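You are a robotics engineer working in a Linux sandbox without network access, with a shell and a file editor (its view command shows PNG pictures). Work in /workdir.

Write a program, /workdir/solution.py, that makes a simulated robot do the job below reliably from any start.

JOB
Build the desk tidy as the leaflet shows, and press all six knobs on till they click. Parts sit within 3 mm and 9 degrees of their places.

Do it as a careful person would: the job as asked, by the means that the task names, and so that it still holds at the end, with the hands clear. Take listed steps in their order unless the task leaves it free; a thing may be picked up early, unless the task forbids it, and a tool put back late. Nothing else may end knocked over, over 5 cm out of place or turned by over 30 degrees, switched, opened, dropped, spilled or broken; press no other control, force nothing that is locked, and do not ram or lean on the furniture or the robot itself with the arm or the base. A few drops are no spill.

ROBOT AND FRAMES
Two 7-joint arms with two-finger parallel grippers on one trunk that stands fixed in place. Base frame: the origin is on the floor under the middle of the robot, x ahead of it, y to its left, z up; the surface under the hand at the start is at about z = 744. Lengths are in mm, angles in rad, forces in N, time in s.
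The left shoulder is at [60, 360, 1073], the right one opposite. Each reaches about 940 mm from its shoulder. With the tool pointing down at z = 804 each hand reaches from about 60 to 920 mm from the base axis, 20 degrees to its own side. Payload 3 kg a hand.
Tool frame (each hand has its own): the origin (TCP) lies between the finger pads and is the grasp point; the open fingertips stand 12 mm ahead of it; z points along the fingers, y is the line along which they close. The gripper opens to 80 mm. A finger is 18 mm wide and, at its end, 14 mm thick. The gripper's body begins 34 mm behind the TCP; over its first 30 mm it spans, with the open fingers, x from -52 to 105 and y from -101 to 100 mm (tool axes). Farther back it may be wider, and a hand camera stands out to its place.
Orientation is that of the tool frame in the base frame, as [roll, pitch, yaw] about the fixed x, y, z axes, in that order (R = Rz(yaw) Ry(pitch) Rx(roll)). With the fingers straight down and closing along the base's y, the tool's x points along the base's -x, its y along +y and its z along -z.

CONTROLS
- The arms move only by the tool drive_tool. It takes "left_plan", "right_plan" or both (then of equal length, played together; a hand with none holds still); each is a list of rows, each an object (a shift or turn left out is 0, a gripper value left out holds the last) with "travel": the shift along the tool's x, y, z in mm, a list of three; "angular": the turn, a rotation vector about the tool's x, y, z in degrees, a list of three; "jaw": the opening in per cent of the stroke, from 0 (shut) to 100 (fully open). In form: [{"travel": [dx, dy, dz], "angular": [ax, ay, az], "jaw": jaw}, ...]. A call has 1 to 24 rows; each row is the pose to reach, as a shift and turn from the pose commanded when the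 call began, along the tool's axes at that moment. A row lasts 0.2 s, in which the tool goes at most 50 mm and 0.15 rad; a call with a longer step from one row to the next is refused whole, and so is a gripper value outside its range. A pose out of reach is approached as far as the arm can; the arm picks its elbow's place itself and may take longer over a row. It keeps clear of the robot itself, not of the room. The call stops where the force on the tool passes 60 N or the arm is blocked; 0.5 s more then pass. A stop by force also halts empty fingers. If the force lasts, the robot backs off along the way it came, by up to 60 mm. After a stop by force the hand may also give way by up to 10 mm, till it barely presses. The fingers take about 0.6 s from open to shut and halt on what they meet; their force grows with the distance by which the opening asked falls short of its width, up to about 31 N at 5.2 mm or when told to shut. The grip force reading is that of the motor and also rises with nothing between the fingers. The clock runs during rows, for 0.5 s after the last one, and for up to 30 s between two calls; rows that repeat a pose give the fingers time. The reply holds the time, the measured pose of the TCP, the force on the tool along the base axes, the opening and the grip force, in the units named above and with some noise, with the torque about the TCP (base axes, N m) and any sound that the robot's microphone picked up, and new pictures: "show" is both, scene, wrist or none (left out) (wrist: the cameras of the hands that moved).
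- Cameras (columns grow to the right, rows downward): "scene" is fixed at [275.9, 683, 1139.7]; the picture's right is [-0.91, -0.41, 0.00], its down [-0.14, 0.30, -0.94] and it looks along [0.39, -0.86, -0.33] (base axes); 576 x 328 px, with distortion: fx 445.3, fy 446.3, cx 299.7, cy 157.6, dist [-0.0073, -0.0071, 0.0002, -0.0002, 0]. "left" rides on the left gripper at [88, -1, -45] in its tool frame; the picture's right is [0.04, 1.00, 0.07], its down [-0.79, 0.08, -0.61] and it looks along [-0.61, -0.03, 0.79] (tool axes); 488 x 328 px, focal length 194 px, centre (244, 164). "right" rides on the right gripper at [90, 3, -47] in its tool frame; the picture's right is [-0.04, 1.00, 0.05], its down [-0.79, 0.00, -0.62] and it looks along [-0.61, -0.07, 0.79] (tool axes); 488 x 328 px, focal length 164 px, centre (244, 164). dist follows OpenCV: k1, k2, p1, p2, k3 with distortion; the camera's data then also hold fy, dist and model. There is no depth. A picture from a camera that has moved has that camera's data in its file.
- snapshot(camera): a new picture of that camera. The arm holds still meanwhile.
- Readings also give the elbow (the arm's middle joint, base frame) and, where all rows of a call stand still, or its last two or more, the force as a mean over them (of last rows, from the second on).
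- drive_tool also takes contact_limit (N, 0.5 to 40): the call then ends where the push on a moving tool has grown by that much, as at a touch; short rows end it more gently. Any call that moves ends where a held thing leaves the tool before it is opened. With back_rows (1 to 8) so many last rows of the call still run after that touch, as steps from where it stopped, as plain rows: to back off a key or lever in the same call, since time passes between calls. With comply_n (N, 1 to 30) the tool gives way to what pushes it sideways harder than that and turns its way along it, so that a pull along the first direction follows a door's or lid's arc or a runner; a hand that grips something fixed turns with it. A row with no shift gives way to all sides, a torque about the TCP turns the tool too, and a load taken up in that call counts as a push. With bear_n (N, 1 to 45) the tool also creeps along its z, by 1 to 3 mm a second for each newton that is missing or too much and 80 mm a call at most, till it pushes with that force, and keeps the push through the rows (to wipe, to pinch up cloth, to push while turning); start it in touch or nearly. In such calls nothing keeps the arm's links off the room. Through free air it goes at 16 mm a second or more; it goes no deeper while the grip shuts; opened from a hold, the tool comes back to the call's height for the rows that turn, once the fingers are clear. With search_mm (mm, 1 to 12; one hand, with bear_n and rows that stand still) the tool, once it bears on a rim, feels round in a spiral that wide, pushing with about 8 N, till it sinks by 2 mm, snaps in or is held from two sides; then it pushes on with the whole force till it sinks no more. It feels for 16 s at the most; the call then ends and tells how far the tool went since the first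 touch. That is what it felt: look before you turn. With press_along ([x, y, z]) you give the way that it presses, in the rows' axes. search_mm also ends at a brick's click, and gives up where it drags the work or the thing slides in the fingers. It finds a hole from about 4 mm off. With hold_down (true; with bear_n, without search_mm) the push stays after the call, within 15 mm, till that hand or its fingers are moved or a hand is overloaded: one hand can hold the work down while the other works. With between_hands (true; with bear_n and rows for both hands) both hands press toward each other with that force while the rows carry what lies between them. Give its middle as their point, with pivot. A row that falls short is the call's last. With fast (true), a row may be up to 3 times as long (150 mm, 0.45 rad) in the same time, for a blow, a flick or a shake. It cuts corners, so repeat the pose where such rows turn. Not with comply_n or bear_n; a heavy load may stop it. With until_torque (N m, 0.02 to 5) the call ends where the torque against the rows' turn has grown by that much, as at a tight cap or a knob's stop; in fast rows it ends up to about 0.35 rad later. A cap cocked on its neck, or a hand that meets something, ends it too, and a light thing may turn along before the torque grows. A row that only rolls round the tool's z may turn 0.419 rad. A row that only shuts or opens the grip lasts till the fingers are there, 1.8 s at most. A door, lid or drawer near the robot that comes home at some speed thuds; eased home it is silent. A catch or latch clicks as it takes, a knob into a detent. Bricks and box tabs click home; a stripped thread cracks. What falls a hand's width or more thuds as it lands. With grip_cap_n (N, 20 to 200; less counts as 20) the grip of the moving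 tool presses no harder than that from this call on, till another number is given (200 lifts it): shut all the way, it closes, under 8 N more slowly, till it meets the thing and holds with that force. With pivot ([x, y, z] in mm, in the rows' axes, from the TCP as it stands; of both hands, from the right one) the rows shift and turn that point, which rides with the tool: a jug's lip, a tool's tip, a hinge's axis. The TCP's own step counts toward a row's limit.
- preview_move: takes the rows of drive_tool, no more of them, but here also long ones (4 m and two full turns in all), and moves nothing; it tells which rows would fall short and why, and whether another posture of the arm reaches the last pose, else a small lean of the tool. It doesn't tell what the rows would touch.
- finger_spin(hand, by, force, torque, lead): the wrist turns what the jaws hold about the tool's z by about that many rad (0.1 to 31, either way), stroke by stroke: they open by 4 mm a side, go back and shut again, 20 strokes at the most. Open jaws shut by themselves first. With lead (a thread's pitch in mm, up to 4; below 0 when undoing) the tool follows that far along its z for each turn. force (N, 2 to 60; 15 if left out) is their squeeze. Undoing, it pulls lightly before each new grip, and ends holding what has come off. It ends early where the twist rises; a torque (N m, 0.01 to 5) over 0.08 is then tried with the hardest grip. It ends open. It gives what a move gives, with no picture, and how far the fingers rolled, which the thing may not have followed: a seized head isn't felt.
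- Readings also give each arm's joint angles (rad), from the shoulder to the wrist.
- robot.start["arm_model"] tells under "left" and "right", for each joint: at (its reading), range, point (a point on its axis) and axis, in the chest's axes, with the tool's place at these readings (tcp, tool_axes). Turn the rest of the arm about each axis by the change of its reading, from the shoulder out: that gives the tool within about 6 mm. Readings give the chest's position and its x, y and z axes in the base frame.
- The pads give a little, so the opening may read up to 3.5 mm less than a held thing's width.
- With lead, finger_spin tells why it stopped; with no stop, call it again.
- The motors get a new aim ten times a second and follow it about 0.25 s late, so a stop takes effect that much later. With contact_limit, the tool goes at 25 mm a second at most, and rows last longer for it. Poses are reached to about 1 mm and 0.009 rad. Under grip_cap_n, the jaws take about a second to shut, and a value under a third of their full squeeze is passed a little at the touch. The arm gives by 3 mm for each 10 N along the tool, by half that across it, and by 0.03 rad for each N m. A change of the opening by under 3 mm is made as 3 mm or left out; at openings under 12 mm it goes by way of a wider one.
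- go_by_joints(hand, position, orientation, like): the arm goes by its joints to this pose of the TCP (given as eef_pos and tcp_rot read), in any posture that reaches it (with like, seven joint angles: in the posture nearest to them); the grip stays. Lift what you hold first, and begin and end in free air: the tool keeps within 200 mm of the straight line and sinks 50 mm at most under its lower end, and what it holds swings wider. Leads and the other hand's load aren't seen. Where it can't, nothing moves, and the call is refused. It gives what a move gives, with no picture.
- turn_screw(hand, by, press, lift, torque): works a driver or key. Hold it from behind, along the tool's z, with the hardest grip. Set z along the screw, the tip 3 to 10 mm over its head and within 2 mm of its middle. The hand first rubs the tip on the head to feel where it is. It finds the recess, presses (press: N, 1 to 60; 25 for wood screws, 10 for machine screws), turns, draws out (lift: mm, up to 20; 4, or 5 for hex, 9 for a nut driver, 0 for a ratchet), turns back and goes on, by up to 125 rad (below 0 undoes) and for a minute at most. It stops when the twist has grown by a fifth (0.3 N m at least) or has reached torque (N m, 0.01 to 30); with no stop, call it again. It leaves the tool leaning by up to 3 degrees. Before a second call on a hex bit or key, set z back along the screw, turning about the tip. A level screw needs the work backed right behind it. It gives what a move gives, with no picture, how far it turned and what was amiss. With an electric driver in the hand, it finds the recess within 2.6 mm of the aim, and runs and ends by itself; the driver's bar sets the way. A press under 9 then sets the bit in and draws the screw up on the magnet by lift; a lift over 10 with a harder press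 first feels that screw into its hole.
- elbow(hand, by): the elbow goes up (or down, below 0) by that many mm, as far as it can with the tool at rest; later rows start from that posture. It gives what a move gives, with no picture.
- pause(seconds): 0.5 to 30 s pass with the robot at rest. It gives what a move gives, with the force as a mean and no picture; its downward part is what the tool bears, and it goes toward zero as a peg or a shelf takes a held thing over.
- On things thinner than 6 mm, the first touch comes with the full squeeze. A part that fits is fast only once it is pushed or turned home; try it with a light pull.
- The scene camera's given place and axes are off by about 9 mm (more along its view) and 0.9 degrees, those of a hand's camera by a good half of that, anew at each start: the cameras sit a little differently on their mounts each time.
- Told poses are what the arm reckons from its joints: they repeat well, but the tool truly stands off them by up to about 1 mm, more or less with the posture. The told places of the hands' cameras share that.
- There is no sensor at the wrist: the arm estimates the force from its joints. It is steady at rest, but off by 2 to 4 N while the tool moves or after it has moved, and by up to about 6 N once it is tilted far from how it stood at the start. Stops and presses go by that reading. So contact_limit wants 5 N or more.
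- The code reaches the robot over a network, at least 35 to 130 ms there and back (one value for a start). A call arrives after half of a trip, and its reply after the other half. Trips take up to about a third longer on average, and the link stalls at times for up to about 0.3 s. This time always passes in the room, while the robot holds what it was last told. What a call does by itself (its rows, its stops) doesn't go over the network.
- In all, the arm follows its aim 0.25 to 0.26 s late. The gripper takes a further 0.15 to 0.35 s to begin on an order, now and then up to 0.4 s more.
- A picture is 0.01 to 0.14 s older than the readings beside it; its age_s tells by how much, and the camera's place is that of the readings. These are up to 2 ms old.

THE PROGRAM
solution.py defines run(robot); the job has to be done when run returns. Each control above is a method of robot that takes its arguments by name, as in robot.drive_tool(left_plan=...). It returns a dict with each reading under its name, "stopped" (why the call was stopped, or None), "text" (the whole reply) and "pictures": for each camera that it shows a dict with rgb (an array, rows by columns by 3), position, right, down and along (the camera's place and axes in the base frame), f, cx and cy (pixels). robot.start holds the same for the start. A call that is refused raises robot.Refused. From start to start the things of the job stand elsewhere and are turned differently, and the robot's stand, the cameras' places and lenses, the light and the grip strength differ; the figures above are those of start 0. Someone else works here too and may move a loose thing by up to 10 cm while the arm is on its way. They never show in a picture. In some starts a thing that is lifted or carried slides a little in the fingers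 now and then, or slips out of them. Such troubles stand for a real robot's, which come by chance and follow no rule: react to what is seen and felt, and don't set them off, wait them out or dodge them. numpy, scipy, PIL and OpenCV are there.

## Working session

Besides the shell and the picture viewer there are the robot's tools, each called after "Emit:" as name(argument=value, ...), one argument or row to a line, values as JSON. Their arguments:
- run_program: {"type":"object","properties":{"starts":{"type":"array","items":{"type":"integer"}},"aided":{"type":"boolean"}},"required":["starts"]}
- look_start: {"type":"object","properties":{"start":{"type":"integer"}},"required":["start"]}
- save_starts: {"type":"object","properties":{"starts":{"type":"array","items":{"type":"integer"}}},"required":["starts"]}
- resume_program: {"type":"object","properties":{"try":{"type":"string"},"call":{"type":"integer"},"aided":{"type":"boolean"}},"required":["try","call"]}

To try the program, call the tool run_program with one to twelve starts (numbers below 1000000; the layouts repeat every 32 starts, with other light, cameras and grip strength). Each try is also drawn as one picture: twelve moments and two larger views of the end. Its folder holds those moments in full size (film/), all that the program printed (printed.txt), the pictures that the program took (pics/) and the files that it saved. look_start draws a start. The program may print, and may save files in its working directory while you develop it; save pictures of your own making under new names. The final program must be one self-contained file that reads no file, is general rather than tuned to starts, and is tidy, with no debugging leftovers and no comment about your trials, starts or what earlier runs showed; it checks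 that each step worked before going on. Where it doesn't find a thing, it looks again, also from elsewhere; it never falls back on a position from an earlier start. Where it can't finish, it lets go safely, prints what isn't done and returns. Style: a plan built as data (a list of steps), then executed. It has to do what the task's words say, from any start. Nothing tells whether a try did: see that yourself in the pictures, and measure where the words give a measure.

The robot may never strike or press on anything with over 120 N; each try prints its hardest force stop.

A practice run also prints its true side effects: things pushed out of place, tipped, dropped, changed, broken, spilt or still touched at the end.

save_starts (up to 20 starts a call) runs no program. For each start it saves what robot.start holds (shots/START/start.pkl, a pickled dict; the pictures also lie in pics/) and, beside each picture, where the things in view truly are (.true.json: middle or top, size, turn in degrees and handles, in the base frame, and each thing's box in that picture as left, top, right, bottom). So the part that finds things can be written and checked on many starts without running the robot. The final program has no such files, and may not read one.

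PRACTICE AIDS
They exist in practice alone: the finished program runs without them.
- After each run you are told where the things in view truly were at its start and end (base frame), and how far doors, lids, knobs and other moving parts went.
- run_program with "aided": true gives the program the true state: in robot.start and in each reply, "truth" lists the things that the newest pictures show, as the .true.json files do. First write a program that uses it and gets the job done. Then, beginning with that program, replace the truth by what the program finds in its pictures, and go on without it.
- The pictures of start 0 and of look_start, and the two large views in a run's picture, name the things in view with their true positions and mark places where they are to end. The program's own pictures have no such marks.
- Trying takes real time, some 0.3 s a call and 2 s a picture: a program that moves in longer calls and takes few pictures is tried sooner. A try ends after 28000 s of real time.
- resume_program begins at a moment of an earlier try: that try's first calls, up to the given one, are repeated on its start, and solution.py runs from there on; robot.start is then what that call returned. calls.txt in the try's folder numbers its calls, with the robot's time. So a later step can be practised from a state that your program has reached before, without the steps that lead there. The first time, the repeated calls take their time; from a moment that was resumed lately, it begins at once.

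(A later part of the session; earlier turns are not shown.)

```bash
cd /workdir && sed -n 420,503p src/80_build.py && cat mk.sh && ./mk.sh - && tail -5 solution.py
```

```text
        if part.kind != "knob" or not self.clicked:
            self.look_at_seat(part, seat)
        self.press_home(part, seat)

    def station(self, step):
        scene = self.scene
        seat = scene.base.pose @ inverse(scene.kit) @ scene.place(*step.seat, step.heading)
        drops = {"knob": (0,), "purple": (0, 3)}.get(step.kind, (0, 5, 10))
        return Station(seat, scene.scale * step.depth, 6, drops, final=True)

    def fallen_in(self, step):
        """A loose part that stands on this step's seat, with the pose in which it would be home, or None."""
        seat = self.station(step).pose
        for part, same in itertools.product(self.scene.loose(step.kind), symmetries(step.kind)):
            if (abs(difference(part.pose, seat @ same)) < (TOLERANCE, TOLERANCE, 15, 0.15, 0.15, 0.15)).all():
                return part, seat @ same
        return None

    def fetch(self, step):
        """Picks up a part for this step, or first draws out one that lies awkwardly or is about to be shut off."""
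        planner = self.planner
        parts = sorted(self.scene.loose(step.kind), key=planner.urgency)
        if not parts:
            raise Impasse("no part for it is to be seen")
        transfer = self.transfer = planner.choose(parts, self.station(step))
        if not transfer:
            for part in parts:
                self.draw_out(part)
            self.dead_ends += 1
            if self.dead_ends > 3:
                raise Impasse("no hand gets at a part for it")
            self.lose(parts[0], "lies where no hand gets at it")
        if self.strokes < 4:
            if parts[0] is not transfer.part and planner.urgency(parts[0]) < 150 and abs(parts[0].pose[2, 2]) < 0.7:
                self.draw_out(parts[0])
            if transfer.cost > HARD_COST and transfer.grip.grope:
                self.draw_out(transfer.part)
        self.pick()

    def advance(self, step):
        """Moves a part for this step onto its seat, or toward it; returns whether it has arrived."""
        if self.last_seen is not None or not self.scene.loose(step.kind):
            self.search([step.kind], [self.station(step).pose])
            if self.fallen_in(step):
                self.press_home(*self.fallen_in(step))
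                return True
        if self.held:
            self.replan(self.station(step))
        else:
            self.fetch(step)
        if self.transfer.end.final:
            self.build_in()
        elif self.transfer.end.taker:
            self.hand_over()
        else:
            self.let_go(self.put())
        return self.transfer.end.final

    def do(self, step):
        self.strokes, self.dead_ends, self.clicks_due = 0, 0, self.arms.clicks + 1
        self.planner.failed_grips.clear()
        for _ in range(ATTEMPTS):
            try:
                if self.advance(step):
                    return
            except Trouble as trouble:
                print(f"{step.name}: {trouble}")
        raise Impasse("it failed too often")

    def withdraw(self):
        """Sets down what is still held where it was taken, and takes the hands clear."""
        if self.held:
            tool = self.transfer.start.pose @ self.transfer.take
            with suppress(Trouble):
                self.travel(self.aloft(tool))
                self.drive([tool], step=5, contact_limit=8)
                self.let_go(self.held.pose)
        if self.planner:
            with suppress(Trouble):
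                self.use(OTHER[self.hand])
        else:
            self.arms.swing(self.hand, REST[self.hand])


#!/bin/bash
# mk.sh [state file to resume from] [LAST]
cd /workdir
if [ -n "$1" ] && [ "$1" != - ]; then R="'$(realpath $1)'"; else R=None; fi
sed -i "1s#.*#RESUME=$R; LAST=${2:-20}; P_DROP=${3:-0}#" t_main.py; python build.py t_common.py t_main.py; python -m pyflakes solution.py 2>/dev/null | head; python -c "import solution"
                if not P_DROP or b.held: break
        save_state(b,'state_%d_%d.pkl'%(LAST,r.n)); b.withdraw(); print('ALL DONE' if ok else 'FAILED')
    except (Trouble,Impasse) as e: print('TROUBLE',e)
    finally: pickle.dump(VIEWS,open('views.pkl','wb')); pickle.dump(LOG,open('log.pkl','wb'))
    print(' '*2500)
```

Emit:
run_program(
  starts=[193,169,170,173,179,186,187,189,190,191],
  aided=true,
)

```text
start 193: the program ran to its end; ended at 901 s after 545 calls; force stops 0; side effects: none; picture: runs/029_start193/film.png
truly, at the start (base frame, mm): grooved post middle [439.0, 46.0, 782.0], turned 79.0 degrees; grooved post middle [465.0, 269.0, 791.0], turned -8.0 degrees; grooved post middle [667.0, 286.0, 791.0], turned -120.0 degrees; grooved post middle [564.0, -299.0, 791.0], turned 102.0 degrees; grooved post middle [432.0, -149.0, 755.0], turned -84.0 degrees; grooved post middle [743.0, -256.0, 791.0], turned -101.0 degrees; teal tidy panel middle [550.0, 169.0, 793.0], turned 96.0 degrees; teal tidy panel middle [587.0, -186.0, 793.0], turned -84.0 degrees; yellow tidy panel middle [606.0, 175.0, 792.0], turned -84.0 degrees; yellow tidy panel middle [662.0, 181.0, 792.0], turned -84.0 degrees; orange tidy panel middle [531.0, -192.0, 786.0], turned -84.0 degrees; purple divider middle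 [643.0, -180.0, 785.0], turned -84.0 degrees; pink tidy panel middle [494.0, 163.0, 778.0], turned -84.0 degrees; pink tidy panel middle [699.0, -174.0, 778.0], turned 96.0 degrees; raspberry knob middle [435.0, 1.0, 752.0], turned 54.0 degrees; raspberry knob middle [415.0, 113.0, 752.0], turned 55.0 degrees
truly, at the end (base frame, mm): grooved post middle [683.0, -63.0, 803.0], turned 6.0 degrees; grooved post middle [604.0, 62.0, 803.0], turned -84.0 degrees; grooved post middle [669.0, 68.0, 803.0], turned -174.0 degrees; grooved post middle [618.0, -69.0, 803.0], turned 95.0 degrees; grooved post middle [611.0, -4.0, 803.0], turned 5.0 degrees; grooved post middle [676.0, 3.0, 803.0], turned -174.0 degrees; teal tidy panel middle [679.0, -30.0, 801.0], turned 96.0 degrees; teal tidy panel middle [672.0, 36.0, 801.0], turned -84.0 degrees; yellow tidy panel middle [636.0, 65.0, 800.0], turned 6.0 degrees; yellow tidy panel middle [650.0, -66.0, 800.0], turned 6.0 degrees; orange tidy panel middle [643.0, 0.0, 794.0], turned 6.0 degrees; purple divider middle [647.0, -33.0, 785.0], turned -84.0 degrees; pink tidy panel middle [607.0, 29.0, 787.0], turned -84.0 degrees; pink tidy panel middle [614.0, -36.0, 787.0], turned 97.0 degrees; raspberry knob middle [683.0, -62.0, 848.0], turned 93.0 degrees; raspberry knob middle [618.0, -69.0, 848.0], turned 95.0 degrees

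start 169: the program ran to its end; ended at 1029 s after 436 calls; force stops 0; side effects: none; picture: runs/029_start169/film.png
truly, at the start (base frame, mm): grooved post middle [448.0, 82.0, 782.0], turned 96.0 degrees; grooved post middle [533.0, 166.0, 792.0], turned 82.0 degrees; grooved post middle [625.0, 405.0, 792.0], turned 42.0 degrees; grooved post middle [480.0, 9.0, 782.0], turned -73.0 degrees; grooved post middle [716.0, -155.0, 792.0], turned 148.0 degrees; grooved post middle [765.0, 205.0, 768.0], turned -171.0 degrees; teal tidy panel middle [596.0, 282.0, 793.0], turned -75.0 degrees; teal tidy panel middle [651.0, 296.0, 793.0], turned -75.0 degrees; yellow tidy panel middle [631.0, -79.0, 792.0], turned -75.0 degrees; yellow tidy panel middle [741.0, -51.0, 792.0], turned 105.0 degrees; orange tidy panel middle [541.0, 268.0, 786.0], turned 105.0 degrees; purple divider middle [486.0, 253.0, 786.0], turned -75.0 degrees; pink tidy panel middle [576.0, -94.0, 779.0], turned 105.0 degrees; pink tidy panel middle [686.0, -65.0, 779.0], turned 105.0 degrees; raspberry knob middle [403.0, 256.0, 753.0], turned -162.0 degrees; raspberry knob middle [557.0, 403.0, 762.0], turned -164.0 degrees
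truly, at the end (base frame, mm): grooved post middle [643.0, 41.0, 803.0], turned 105.0 degrees; grooved post middle [690.0, 121.0, 803.0], turned 104.0 degrees; grooved post middle [673.0, 185.0, 803.0], turned 15.0 degrees; grooved post middle [626.0, 105.0, 803.0], turned -75.0 degrees; grooved post middle [707.0, 58.0, 803.0], turned -75.0 degrees; grooved post middle [764.0, 217.0, 755.0], turned 173.0 degrees; teal tidy panel middle [596.0, 282.0, 793.0], turned -75.0 degrees; teal tidy panel middle [650.0, 296.0, 793.0], turned -75.0 degrees; yellow tidy panel middle [631.0, -79.0, 792.0], turned -75.0 degrees; yellow tidy panel middle [741.0, -51.0, 792.0], turned 105.0 degrees; orange tidy panel middle [541.0, 268.0, 786.0], turned 105.0 degrees; purple divider middle [486.0, 253.0, 786.0], turned -75.0 degrees; pink tidy panel middle [576.0, -94.0, 779.0], turned 105.0 degrees; pink tidy panel middle [686.0, -65.0, 779.0], turned 105.0 degrees; raspberry knob middle [403.0, 256.0, 753.0], turned -162.0 degrees; raspberry knob middle [556.0, 403.0, 762.0], turned -164.0 degrees

start 170: the program ran to its end; ended at 1060 s after 595 calls; force stops 0; side effects: none; picture: runs/029_start170/film.png
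truly, at the start (base frame, mm): grooved post middle [515.0, 502.0, 755.0], turned -160.0 degrees; grooved post middle [594.0, 524.0, 755.0], turned -55.0 degrees; grooved post middle [709.0, 451.0, 793.0], turned 81.0 degrees; grooved post middle [508.0, 100.0, 783.0], turned 26.0 degrees; grooved post middle [691.0, -147.0, 793.0], turned 87.0 degrees; grooved post middle [830.0, -146.0, 793.0], turned 118.0 degrees; teal tidy panel middle [663.0, -41.0, 794.0], turned -80.0 degrees; teal tidy panel middle [720.0, -31.0, 794.0], turned 100.0 degrees; yellow tidy panel middle [603.0, 320.0, 793.0], turned 100.0 degrees; yellow tidy panel middle [606.0, -50.0, 793.0], turned 100.0 degrees; orange tidy panel middle [546.0, 311.0, 788.0], turned 100.0 degrees; purple divider middle [777.0, -22.0, 787.0], turned 100.0 degrees; pink tidy panel middle [660.0, 330.0, 780.0], turned -80.0 degrees; pink tidy panel middle [717.0, 340.0, 780.0], turned 100.0 degrees; raspberry knob middle [495.0, 182.0, 753.0], turned -17.0 degrees; raspberry knob middle [528.0, -17.0, 753.0], turned 68.0 degrees
truly, at the end (base frame, mm): grooved post middle [665.0, 213.0, 805.0], turned -80.0 degrees; grooved post middle [687.0, 80.0, 805.0], turned 99.0 degrees; grooved post middle [743.0, 158.0, 805.0], turned 11.0 degrees; grooved post middle [754.0, 92.0, 805.0], turned 10.0 degrees; grooved post middle [676.0, 147.0, 805.0], turned -80.0 degrees; grooved post middle [732.0, 224.0, 805.0], turned 101.0 degrees; teal tidy panel middle [737.0, 192.0, 803.0], turned -81.0 degrees; teal tidy panel middle [749.0, 125.0, 803.0], turned 99.0 degrees; yellow tidy panel middle [721.0, 86.0, 802.0], turned 10.0 degrees; yellow tidy panel middle [698.0, 218.0, 802.0], turned 9.0 degrees;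 orange tidy panel middle [709.0, 152.0, 796.0], turned -170.0 degrees; purple divider middle [715.0, 119.0, 787.0], turned 99.0 degrees; pink tidy panel middle [671.0, 180.0, 789.0], turned -80.0 degrees; pink tidy panel middle [682.0, 114.0, 789.0], turned 100.0 degrees; raspberry knob middle [676.0, 147.0, 852.0], turned 34.0 degrees; raspberry knob middle [688.0, 80.0, 852.0], turned 71.0 degrees

start 173: the program ran to its end; ended at 836 s after 517 calls; force stops 0; side effects: none; picture: runs/029_start173/film.png
truly, at the start (base frame, mm): grooved post middle [474.0, 290.0, 797.0], turned 118.0 degrees; grooved post middle [440.0, 157.0, 787.0], turned 99.0 degrees; grooved post middle [793.0, 279.0, 760.0], turned 83.0 degrees; grooved post middle [505.0, -146.0, 797.0], turned 10.0 degrees; grooved post middle [510.0, -201.0, 797.0], turned -116.0 degrees; grooved post middle [710.0, -283.0, 787.0], turned -38.0 degrees; teal tidy panel middle [567.0, 214.0, 798.0], turned -85.0 degrees; teal tidy panel middle [653.0, -139.0, 798.0], turned 95.0 degrees; yellow tidy panel middle [511.0, 210.0, 797.0], turned 95.0 degrees; yellow tidy panel middle [710.0, -134.0, 797.0], turned 95.0 degrees; orange tidy panel middle [680.0, 224.0, 791.0], turned 95.0 degrees; purple divider middle [540.0, -148.0, 791.0], turned 95.0 degrees; pink tidy panel middle [597.0, -144.0, 784.0], turned 95.0 degrees; pink tidy panel middle [624.0, 219.0, 784.0], turned -85.0 degrees; raspberry knob middle [458.0, 357.0, 757.0], turned -19.0 degrees; raspberry knob middle [485.0, 69.0, 767.0], turned 153.0 degrees
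truly, at the end (base frame, mm): grooved post middle [619.0, 105.0, 808.0], turned 97.0 degrees; grooved post middle [625.0, 39.0, 808.0], turned 94.0 degrees; grooved post middle [691.0, 44.0, 808.0], turned -175.0 degrees; grooved post middle [685.0, 110.0, 808.0], turned 5.0 degrees; grooved post middle [630.0, -28.0, 808.0], turned 96.0 degrees; grooved post middle [696.0, -21.0, 808.0], turned -85.0 degrees; teal tidy panel middle [688.0, 77.0, 807.0], turned -85.0 degrees; teal tidy panel middle [694.0, 12.0, 807.0], turned 95.0 degrees; yellow tidy panel middle [653.0, 108.0, 806.0], turned 4.0 degrees; yellow tidy panel middle [664.0, -25.0, 806.0], turned 6.0 degrees; orange tidy panel middle [658.0, 42.0, 800.0], turned -175.0 degrees; purple divider middle [660.0, 8.0, 790.0], turned 95.0 degrees; pink tidy panel middle [623.0, 72.0, 792.0], turned 94.0 degrees; pink tidy panel middle [627.0, 6.0, 792.0], turned -86.0 degrees; raspberry knob middle [619.0, 104.0, 854.0], turned -88.0 degrees; raspberry knob middle [685.0, 110.0, 854.0], turned 165.0 degrees

start 179: the program ran to its end; ended at 953 s after 564 calls; force stops 0; side effects: none; picture: runs/029_start179/film.png
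truly, at the start (base frame, mm): grooved post middle [603.0, 276.0, 781.0], turned 78.0 degrees; grooved post middle [521.0, 352.0, 770.0], turned 72.0 degrees; grooved post middle [767.0, -21.0, 770.0], turned 108.0 degrees; grooved post middle [433.0, -315.0, 781.0], turned -143.0 degrees; grooved post middle [454.0, -285.0, 781.0], turned -42.0 degrees; grooved post middle [656.0, -417.0, 742.0], turned -146.0 degrees; teal tidy panel middle [597.0, 185.0, 782.0], turned -96.0 degrees; teal tidy panel middle [538.0, 192.0, 782.0], turned -96.0 degrees; yellow tidy panel middle [716.0, 173.0, 781.0], turned -96.0 degrees; yellow tidy panel middle [616.0, -198.0, 781.0], turned -96.0 degrees; orange tidy panel middle [657.0, 179.0, 775.0], turned 84.0 degrees; purple divider middle [497.0, -185.0, 774.0], turned -96.0 degrees; pink tidy panel middle [676.0, -204.0, 767.0], turned -96.0 degrees; pink tidy panel middle [557.0, -191.0, 767.0], turned 84.0 degrees; raspberry knob middle [435.0, -78.0, 739.0], turned 131.0 degrees; raspberry knob middle [625.0, 348.0, 739.0], turned 11.0 degrees
truly, at the end (base frame, mm): grooved post middle [698.0, 54.0, 793.0], turned 174.0 degrees; grooved post middle [628.0, 61.0, 793.0], turned 84.0 degrees; grooved post middle [691.0, -15.0, 793.0], turned 86.0 degrees; grooved post middle [614.0, -78.0, 793.0], turned -5.0 degrees; grooved post middle [621.0, -8.0, 793.0], turned 84.0 degrees; grooved post middle [684.0, -85.0, 793.0], turned 83.0 degrees; teal tidy panel middle [688.0, -50.0, 791.0], turned -96.0 degrees; teal tidy panel middle [694.0, 20.0, 791.0], turned -96.0 degrees; yellow tidy panel middle [649.0, -81.0, 790.0], turned -6.0 degrees; yellow tidy panel middle [663.0, 58.0, 790.0], turned -5.0 degrees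; orange tidy panel middle [656.0, -12.0, 784.0], turned 174.0 degrees; purple divider middle [653.0, -46.0, 774.0], turned -96.0 degrees; pink tidy panel middle [618.0, -43.0, 776.0], turned -96.0 degrees; pink tidy panel middle [625.0, 26.0, 776.0], turned 84.0 degrees; raspberry knob middle [698.0, 54.0, 841.0], turned -52.0 degrees; raspberry knob middle [621.0, -8.0, 841.0], turned 100.0 degrees

start 186: the program ran to its end; ended at 1499 s after 720 calls; force stops 0; side effects: none; picture: runs/029_start186/film.png
truly, at the start (base frame, mm): grooved post middle [667.0, 357.0, 777.0], turned 177.0 degrees; grooved post middle [465.0, 95.0, 777.0], turned -3.0 degrees; grooved post middle [813.0, 141.0, 752.0], turned -96.0 degrees; grooved post middle [539.0, -292.0, 787.0], turned 143.0 degrees; grooved post middle [481.0, -53.0, 787.0], turned -109.0 degrees; grooved post middle [716.0, -221.0, 787.0], turned 146.0 degrees; teal tidy panel middle [725.0, 196.0, 788.0], turned 84.0 degrees; teal tidy panel middle [570.0, -164.0, 788.0], turned -96.0 degrees; yellow tidy panel middle [548.0, 214.0, 787.0], turned -96.0 degrees; yellow tidy panel middle [511.0, -158.0, 787.0], turned -96.0 degrees; orange tidy panel middle [629.0, -170.0, 781.0], turned -96.0 degrees; purple divider middle [688.0, -176.0, 780.0], turned 84.0 degrees; pink tidy panel middle [607.0, 208.0, 773.0], turned 84.0 degrees; pink tidy panel middle [666.0, 202.0, 773.0], turned 84.0 degrees; raspberry knob middle [582.0, 47.0, 756.0], turned 132.0 degrees; raspberry knob middle [518.0, 225.0, 756.0], turned -26.0 degrees
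truly, at the end (base frame, mm): grooved post middle [623.0, -52.0, 799.0], turned -95.0 degrees; grooved post middle [630.0, 17.0, 799.0], turned -95.0 degrees; grooved post middle [692.0, -57.0, 799.0], turned 86.0 degrees; grooved post middle [636.0, 86.0, 799.0], turned -5.0 degrees; grooved post middle [704.0, 80.0, 799.0], turned 83.0 degrees; grooved post middle [699.0, 11.0, 799.0], turned -6.0 degrees; teal tidy panel middle [695.0, -23.0, 797.0], turned 84.0 degrees; teal tidy panel middle [701.0, 45.0, 797.0], turned -95.0 degrees; yellow tidy panel middle [670.0, 84.0, 796.0], turned -4.0 degrees; yellow tidy panel middle [658.0, -55.0, 796.0], turned -5.0 degrees; orange tidy panel middle [664.0, 14.0, 790.0], turned 175.0 degrees; purple divider middle [661.0, -20.0, 780.0], turned 85.0 degrees; pink tidy panel middle [632.0, 51.0, 782.0], turned 85.0 degrees; pink tidy panel middle [627.0, -17.0, 782.0], turned 85.0 degrees; raspberry knob middle [699.0, 11.0, 847.0], turned -49.0 degrees; raspberry knob middle [630.0, 17.0, 847.0], turned -29.0 degrees

start 187: the program ran to its end; ended at 964 s after 560 calls; force stops 0; side effects: none; picture: runs/029_start187/film.png
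truly, at the start (base frame, mm): grooved post middle [626.0, -13.0, 780.0], turned 158.0 degrees; grooved post middle [515.0, 105.0, 770.0], turned -169.0 degrees; grooved post middle [839.0, -48.0, 770.0], turned 4.0 degrees; grooved post middle [519.0, -267.0, 770.0], turned 112.0 degrees; grooved post middle [561.0, -329.0, 780.0], turned -133.0 degrees; grooved post middle [778.0, -282.0, 780.0], turned -75.0 degrees; teal tidy panel middle [655.0, -211.0, 781.0], turned -88.0 degrees; teal tidy panel middle [596.0, -213.0, 781.0], turned -88.0 degrees; yellow tidy panel middle [583.0, 159.0, 780.0], turned -88.0 degrees; yellow tidy panel middle [759.0, 165.0, 780.0], turned -88.0 degrees; orange tidy panel middle [642.0, 161.0, 775.0], turned 92.0 degrees; purple divider middle [701.0, 163.0, 774.0], turned 92.0 degrees; pink tidy panel middle [772.0, -207.0, 767.0], turned 92.0 degrees; pink tidy panel middle [713.0, -209.0, 767.0], turned 92.0 degrees; raspberry knob middle [642.0, 282.0, 750.0], turned -52.0 degrees; raspberry knob middle [602.0, 208.0, 750.0], turned -148.0 degrees
truly, at the end (base frame, mm): grooved post middle [759.0, 47.0, 792.0], turned 2.0 degrees; grooved post middle [693.0, -24.0, 792.0], turned -178.0 degrees; grooved post middle [761.0, -22.0, 792.0], turned 92.0 degrees; grooved post middle [695.0, -92.0, 792.0], turned -179.0 degrees; grooved post middle [691.0, 45.0, 792.0], turned -179.0 degrees; grooved post middle [764.0, -90.0, 792.0], turned -87.0 degrees; teal tidy panel middle [762.0, -55.0, 790.0], turned -87.0 degrees; teal tidy panel middle [760.0, 12.0, 790.0], turned -88.0 degrees; yellow tidy panel middle [725.0, 45.0, 789.0], turned 2.0 degrees; yellow tidy panel middle [730.0, -92.0, 789.0], turned 2.0 degrees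; orange tidy panel middle [727.0, -23.0, 783.0], turned -178.0 degrees; purple divider middle [729.0, -57.0, 774.0], turned 92.0 degrees; pink tidy panel middle [695.0, -58.0, 776.0], turned 91.0 degrees; pink tidy panel middle [692.0, 10.0, 776.0], turned 92.0 degrees; raspberry knob middle [693.0, -24.0, 840.0], turned -109.0 degrees; raspberry knob middle [764.0, -90.0, 840.0], turned 169.0 degrees

start 189: the program ran to its end; ended at 927 s after 551 calls; force stops 0; side effects: none; picture: runs/029_start189/film.png
truly, at the start (base frame, mm): grooved post middle [438.0, -66.0, 789.0], turned 52.0 degrees; grooved post middle [417.0, 291.0, 780.0], turned -121.0 degrees; grooved post middle [676.0, 191.0, 789.0], turned 33.0 degrees; grooved post middle [372.0, -357.0, 780.0], turned -92.0 degrees; grooved post middle [557.0, -407.0, 780.0], turned -166.0 degrees; grooved post middle [692.0, -192.0, 753.0], turned 96.0 degrees; teal tidy panel middle [478.0, -215.0, 790.0], turned -96.0 degrees; teal tidy panel middle [534.0, -220.0, 790.0], turned 84.0 degrees; yellow tidy panel middle [458.0, 142.0, 790.0], turned -96.0 degrees; yellow tidy panel middle [513.0, 137.0, 790.0], turned -96.0 degrees; orange tidy panel middle [589.0, -226.0, 784.0], turned 84.0 degrees; purple divider middle [624.0, 126.0, 783.0], turned -96.0 degrees; pink tidy panel middle [423.0, -209.0, 777.0], turned 84.0 degrees; pink tidy panel middle [569.0, 131.0, 777.0], turned 84.0 degrees; raspberry knob middle [395.0, 125.0, 755.0], turned 22.0 degrees; raspberry knob middle [377.0, -255.0, 760.0], turned 53.0 degrees
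truly, at the end (base frame, mm): grooved post middle [602.0, -50.0, 800.0], turned 84.0 degrees; grooved post middle [544.0, 22.0, 800.0], turned 174.0 degrees; grooved post middle [609.0, 16.0, 800.0], turned -6.0 degrees; grooved post middle [531.0, -108.0, 800.0], turned -6.0 degrees; grooved post middle [538.0, -43.0, 800.0], turned -6.0 degrees; grooved post middle [596.0, -114.0, 800.0], turned -6.0 degrees; teal tidy panel middle [606.0, -17.0, 799.0], turned -96.0 degrees; teal tidy panel middle [599.0, -82.0, 799.0], turned 84.0 degrees; yellow tidy panel middle [576.0, 19.0, 798.0], turned -5.0 degrees; yellow tidy panel middle [563.0, -111.0, 798.0], turned -6.0 degrees; orange tidy panel middle [570.0, -47.0, 792.0], turned -6.0 degrees; purple divider middle [567.0, -78.0, 783.0], turned -96.0 degrees; pink tidy panel middle [541.0, -10.0, 785.0], turned 84.0 degrees; pink tidy panel middle [534.0, -75.0, 785.0], turned 85.0 degrees; raspberry knob middle [609.0, 16.0, 846.0], turned 15.0 degrees; raspberry knob middle [596.0, -114.0, 846.0], turned 131.0 degrees

start 190: the program ran to its end; ended at 942 s after 542 calls; force stops 0; side effects: none; picture: runs/029_start190/film.png
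truly, at the start (base frame, mm): grooved post middle [454.0, 183.0, 755.0], turned -8.0 degrees; grooved post middle [588.0, 363.0, 781.0], turned -113.0 degrees; grooved post middle [776.0, 230.0, 781.0], turned -85.0 degrees; grooved post middle [527.0, -126.0, 791.0], turned -113.0 degrees; grooved post middle [565.0, -71.0, 791.0], turned 44.0 degrees; grooved post middle [766.0, 38.0, 791.0], turned 73.0 degrees; teal tidy panel middle [595.0, 216.0, 792.0], turned 96.0 degrees; teal tidy panel middle [685.0, -128.0, 792.0], turned 96.0 degrees; yellow tidy panel middle [705.0, 227.0, 791.0], turned 96.0 degrees; yellow tidy panel middle [650.0, 221.0, 791.0], turned 96.0 degrees; orange tidy panel middle [540.0, 210.0, 786.0], turned -84.0 degrees; purple divider middle [630.0, -134.0, 785.0], turned 96.0 degrees; pink tidy panel middle [575.0, -139.0, 778.0], turned 96.0 degrees; pink tidy panel middle [740.0, -123.0, 778.0], turned -84.0 degrees; raspberry knob middle [679.0, -76.0, 762.0], turned 158.0 degrees; raspberry knob middle [677.0, 160.0, 762.0], turned 146.0 degrees
truly, at the end (base frame, mm): grooved post middle [661.0, -20.0, 802.0], turned 3.0 degrees; grooved post middle [648.0, 109.0, 802.0], turned -176.0 degrees; grooved post middle [712.0, 115.0, 802.0], turned -84.0 degrees; grooved post middle [655.0, 44.0, 802.0], turned 98.0 degrees; grooved post middle [725.0, -13.0, 802.0], turned -174.0 degrees; grooved post middle [719.0, 51.0, 802.0], turned 96.0 degrees; teal tidy panel middle [716.0, 83.0, 801.0], turned 96.0 degrees; teal tidy panel middle [722.0, 18.0, 801.0], turned 96.0 degrees; yellow tidy panel middle [693.0, -17.0, 800.0], turned 6.0 degrees; yellow tidy panel middle [679.0, 111.0, 800.0], turned 6.0 degrees; orange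 tidy panel middle [687.0, 48.0, 794.0], turned -174.0 degrees; purple divider middle [689.0, 15.0, 785.0], turned 96.0 degrees; pink tidy panel middle [651.0, 77.0, 787.0], turned 96.0 degrees; pink tidy panel middle [658.0, 12.0, 787.0], turned -84.0 degrees; raspberry knob middle [712.0, 115.0, 847.0], turned 58.0 degrees; raspberry knob middle [719.0, 51.0, 847.0], turned -74.0 degrees

start 191: the program ran to its end; ended at 1263 s after 705 calls; force stops 0; side effects: none; picture: runs/029_start191/film.png
truly, at the start (base frame, mm): grooved post middle [711.0, 238.0, 771.0], turned -75.0 degrees; grooved post middle [629.0, -37.0, 780.0], turned -105.0 degrees; grooved post middle [883.0, 89.0, 780.0], turned 111.0 degrees; grooved post middle [597.0, -436.0, 771.0], turned -136.0 degrees; grooved post middle [636.0, -171.0, 780.0], turned 169.0 degrees; grooved post middle [867.0, -175.0, 753.0], turned -107.0 degrees; teal tidy panel middle [723.0, 68.0, 781.0], turned 76.0 degrees; teal tidy panel middle [635.0, -277.0, 781.0], turned -104.0 degrees; yellow tidy panel middle [689.0, -291.0, 781.0], turned 76.0 degrees; yellow tidy panel middle [778.0, 54.0, 781.0], turned 76.0 degrees; orange tidy panel middle [669.0, 82.0, 775.0], turned 76.0 degrees; purple divider middle [832.0, 40.0, 774.0], turned 76.0 degrees; pink tidy panel middle [580.0, -263.0, 767.0], turned 76.0 degrees; pink tidy panel middle [743.0, -305.0, 767.0], turned 76.0 degrees; raspberry knob middle [668.0, 230.0, 741.0], turned 11.0 degrees; raspberry knob middle [593.0, -45.0, 751.0], turned -120.0 degrees
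truly, at the end (base frame, mm): grooved post middle [736.0, -51.0, 792.0], turned -16.0 degrees; grooved post middle [767.0, -195.0, 792.0], turned 75.0 degrees; grooved post middle [800.0, -68.0, 792.0], turned 164.0 degrees; grooved post middle [703.0, -178.0, 792.0], turned 166.0 degrees; grooved post middle [783.0, -131.0, 792.0], turned -17.0 degrees; grooved post middle [720.0, -114.0, 792.0], turned 167.0 degrees; teal tidy panel middle [775.0, -162.0, 790.0], turned 76.0 degrees; teal tidy panel middle [792.0, -99.0, 790.0], turned -104.0 degrees; yellow tidy panel middle [768.0, -59.0, 789.0], turned -15.0 degrees; yellow tidy panel middle [735.0, -186.0, 789.0], turned -15.0 degrees; orange tidy panel middle [751.0, -122.0, 783.0], turned -14.0 degrees; purple divider middle [744.0, -154.0, 774.0], turned 75.0 degrees; pink tidy panel middle [728.0, -83.0, 776.0], turned 75.0 degrees; pink tidy panel middle [712.0, -146.0, 776.0], turned 75.0 degrees; raspberry knob middle [737.0, -51.0, 837.0], turned -92.0 degrees; raspberry knob middle [784.0, -131.0, 837.0], turned -119.0 degrees
```

```bash
cd /workdir; python br.py 10 900
```

```text
== runs/029_start169
0 post#68: rake <76 MISSING['post'] > L2(0>0)
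2 post#197: R2(0>0) !it jams on its way down! insp0.80(0,8,-1) on x x
5 post#288: <288 post@[2,51,-3]z[-,1,]y.21> NORAKE !lies where no hand gets at it! <355 MISSING['post'] > IMPASSE no part for it is to be seen FAILED
== runs/029_start170
3 post#134: R2(10>10) !the arm stopped on its way (right hand out of reach, approac! insp0.87(-1,1,-0) on
10 purple#298: R11(0>0)S SLIP7 <311 purple@[-90,-195,35]z[,.5,.8]y> L5(33>0)
19 knob#569: L3(-14>-15) ALL DONE
== runs/029_start173
19 knob#494: L4(-14>-15) ALL DONE
== runs/029_start179
5 post#181: L2(-9>-10) x x x x x
17 knob#470: L2(0>0) !is not where it was! <475 knob@[-170,-254,-2]z[-,-,1]y> L3(0>0)
19 knob#537: L2(0>0) ALL DONE
== runs/029_start186
0 post#68: rake <76 post@[185,141,1]z[1,-,]y> rake <96 post@[185,139,1]z[1,-,-]y> rake <116 post@[185,138,0]z[1,-,-]y> rake <136 post@[185,138,0]z[1,-,-]y> R2(0>0)
1 post#172: rake <180 post@[185,137,0]z[1,-,]y> rake <200 post@[185,136,0]z[1,-,-]y> rake <220 post@[185,135,1]z[1,-,]y> rake <240 post@[185,135,0]z[1,-,]y> L2(0>0)
4 post#342: L2(0>0) x x x
19 knob#698: L3(14>15) ALL DONE
== runs/029_start187
1 post#88: L2(0>0) !it jams on its way down! insp0.85(-0,5,-0) on x x x x
5 post#214: R2(10>10) SLIP6 <225 post@[-128,-306,39]z[-,,1]y> R2(10>10)
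19 knob#541: R3(0>0) ALL DONE
== runs/029_start189
19 knob#526: R3(0>0) ALL DONE
== runs/029_start190
19 knob#517: L4(14>14) ALL DONE
== runs/029_start191
10 purple#349: rake <356 purple@[91,190,33]z[-,-,1]y> rake <375 purple@[91,190,33]z[-,-,1]y> rake <394 purple@[91,190,33]z[-,-,1]y> rake <413 purple@[91,190,33]z[-,-,1]y> L28(30>30)S R5(0>0)
15 knob#560: R3(14>14) PRESS
19 knob#676: L3(-14>-14) ALL DONE
== runs/029_start193
16 knob#426: R3(14>15) !is not where it was! <435 knob@[-188,-31,-2]z[,-,1]y> L3(0>0)
19 knob#516: R3(0>0) x ALL DONE
```

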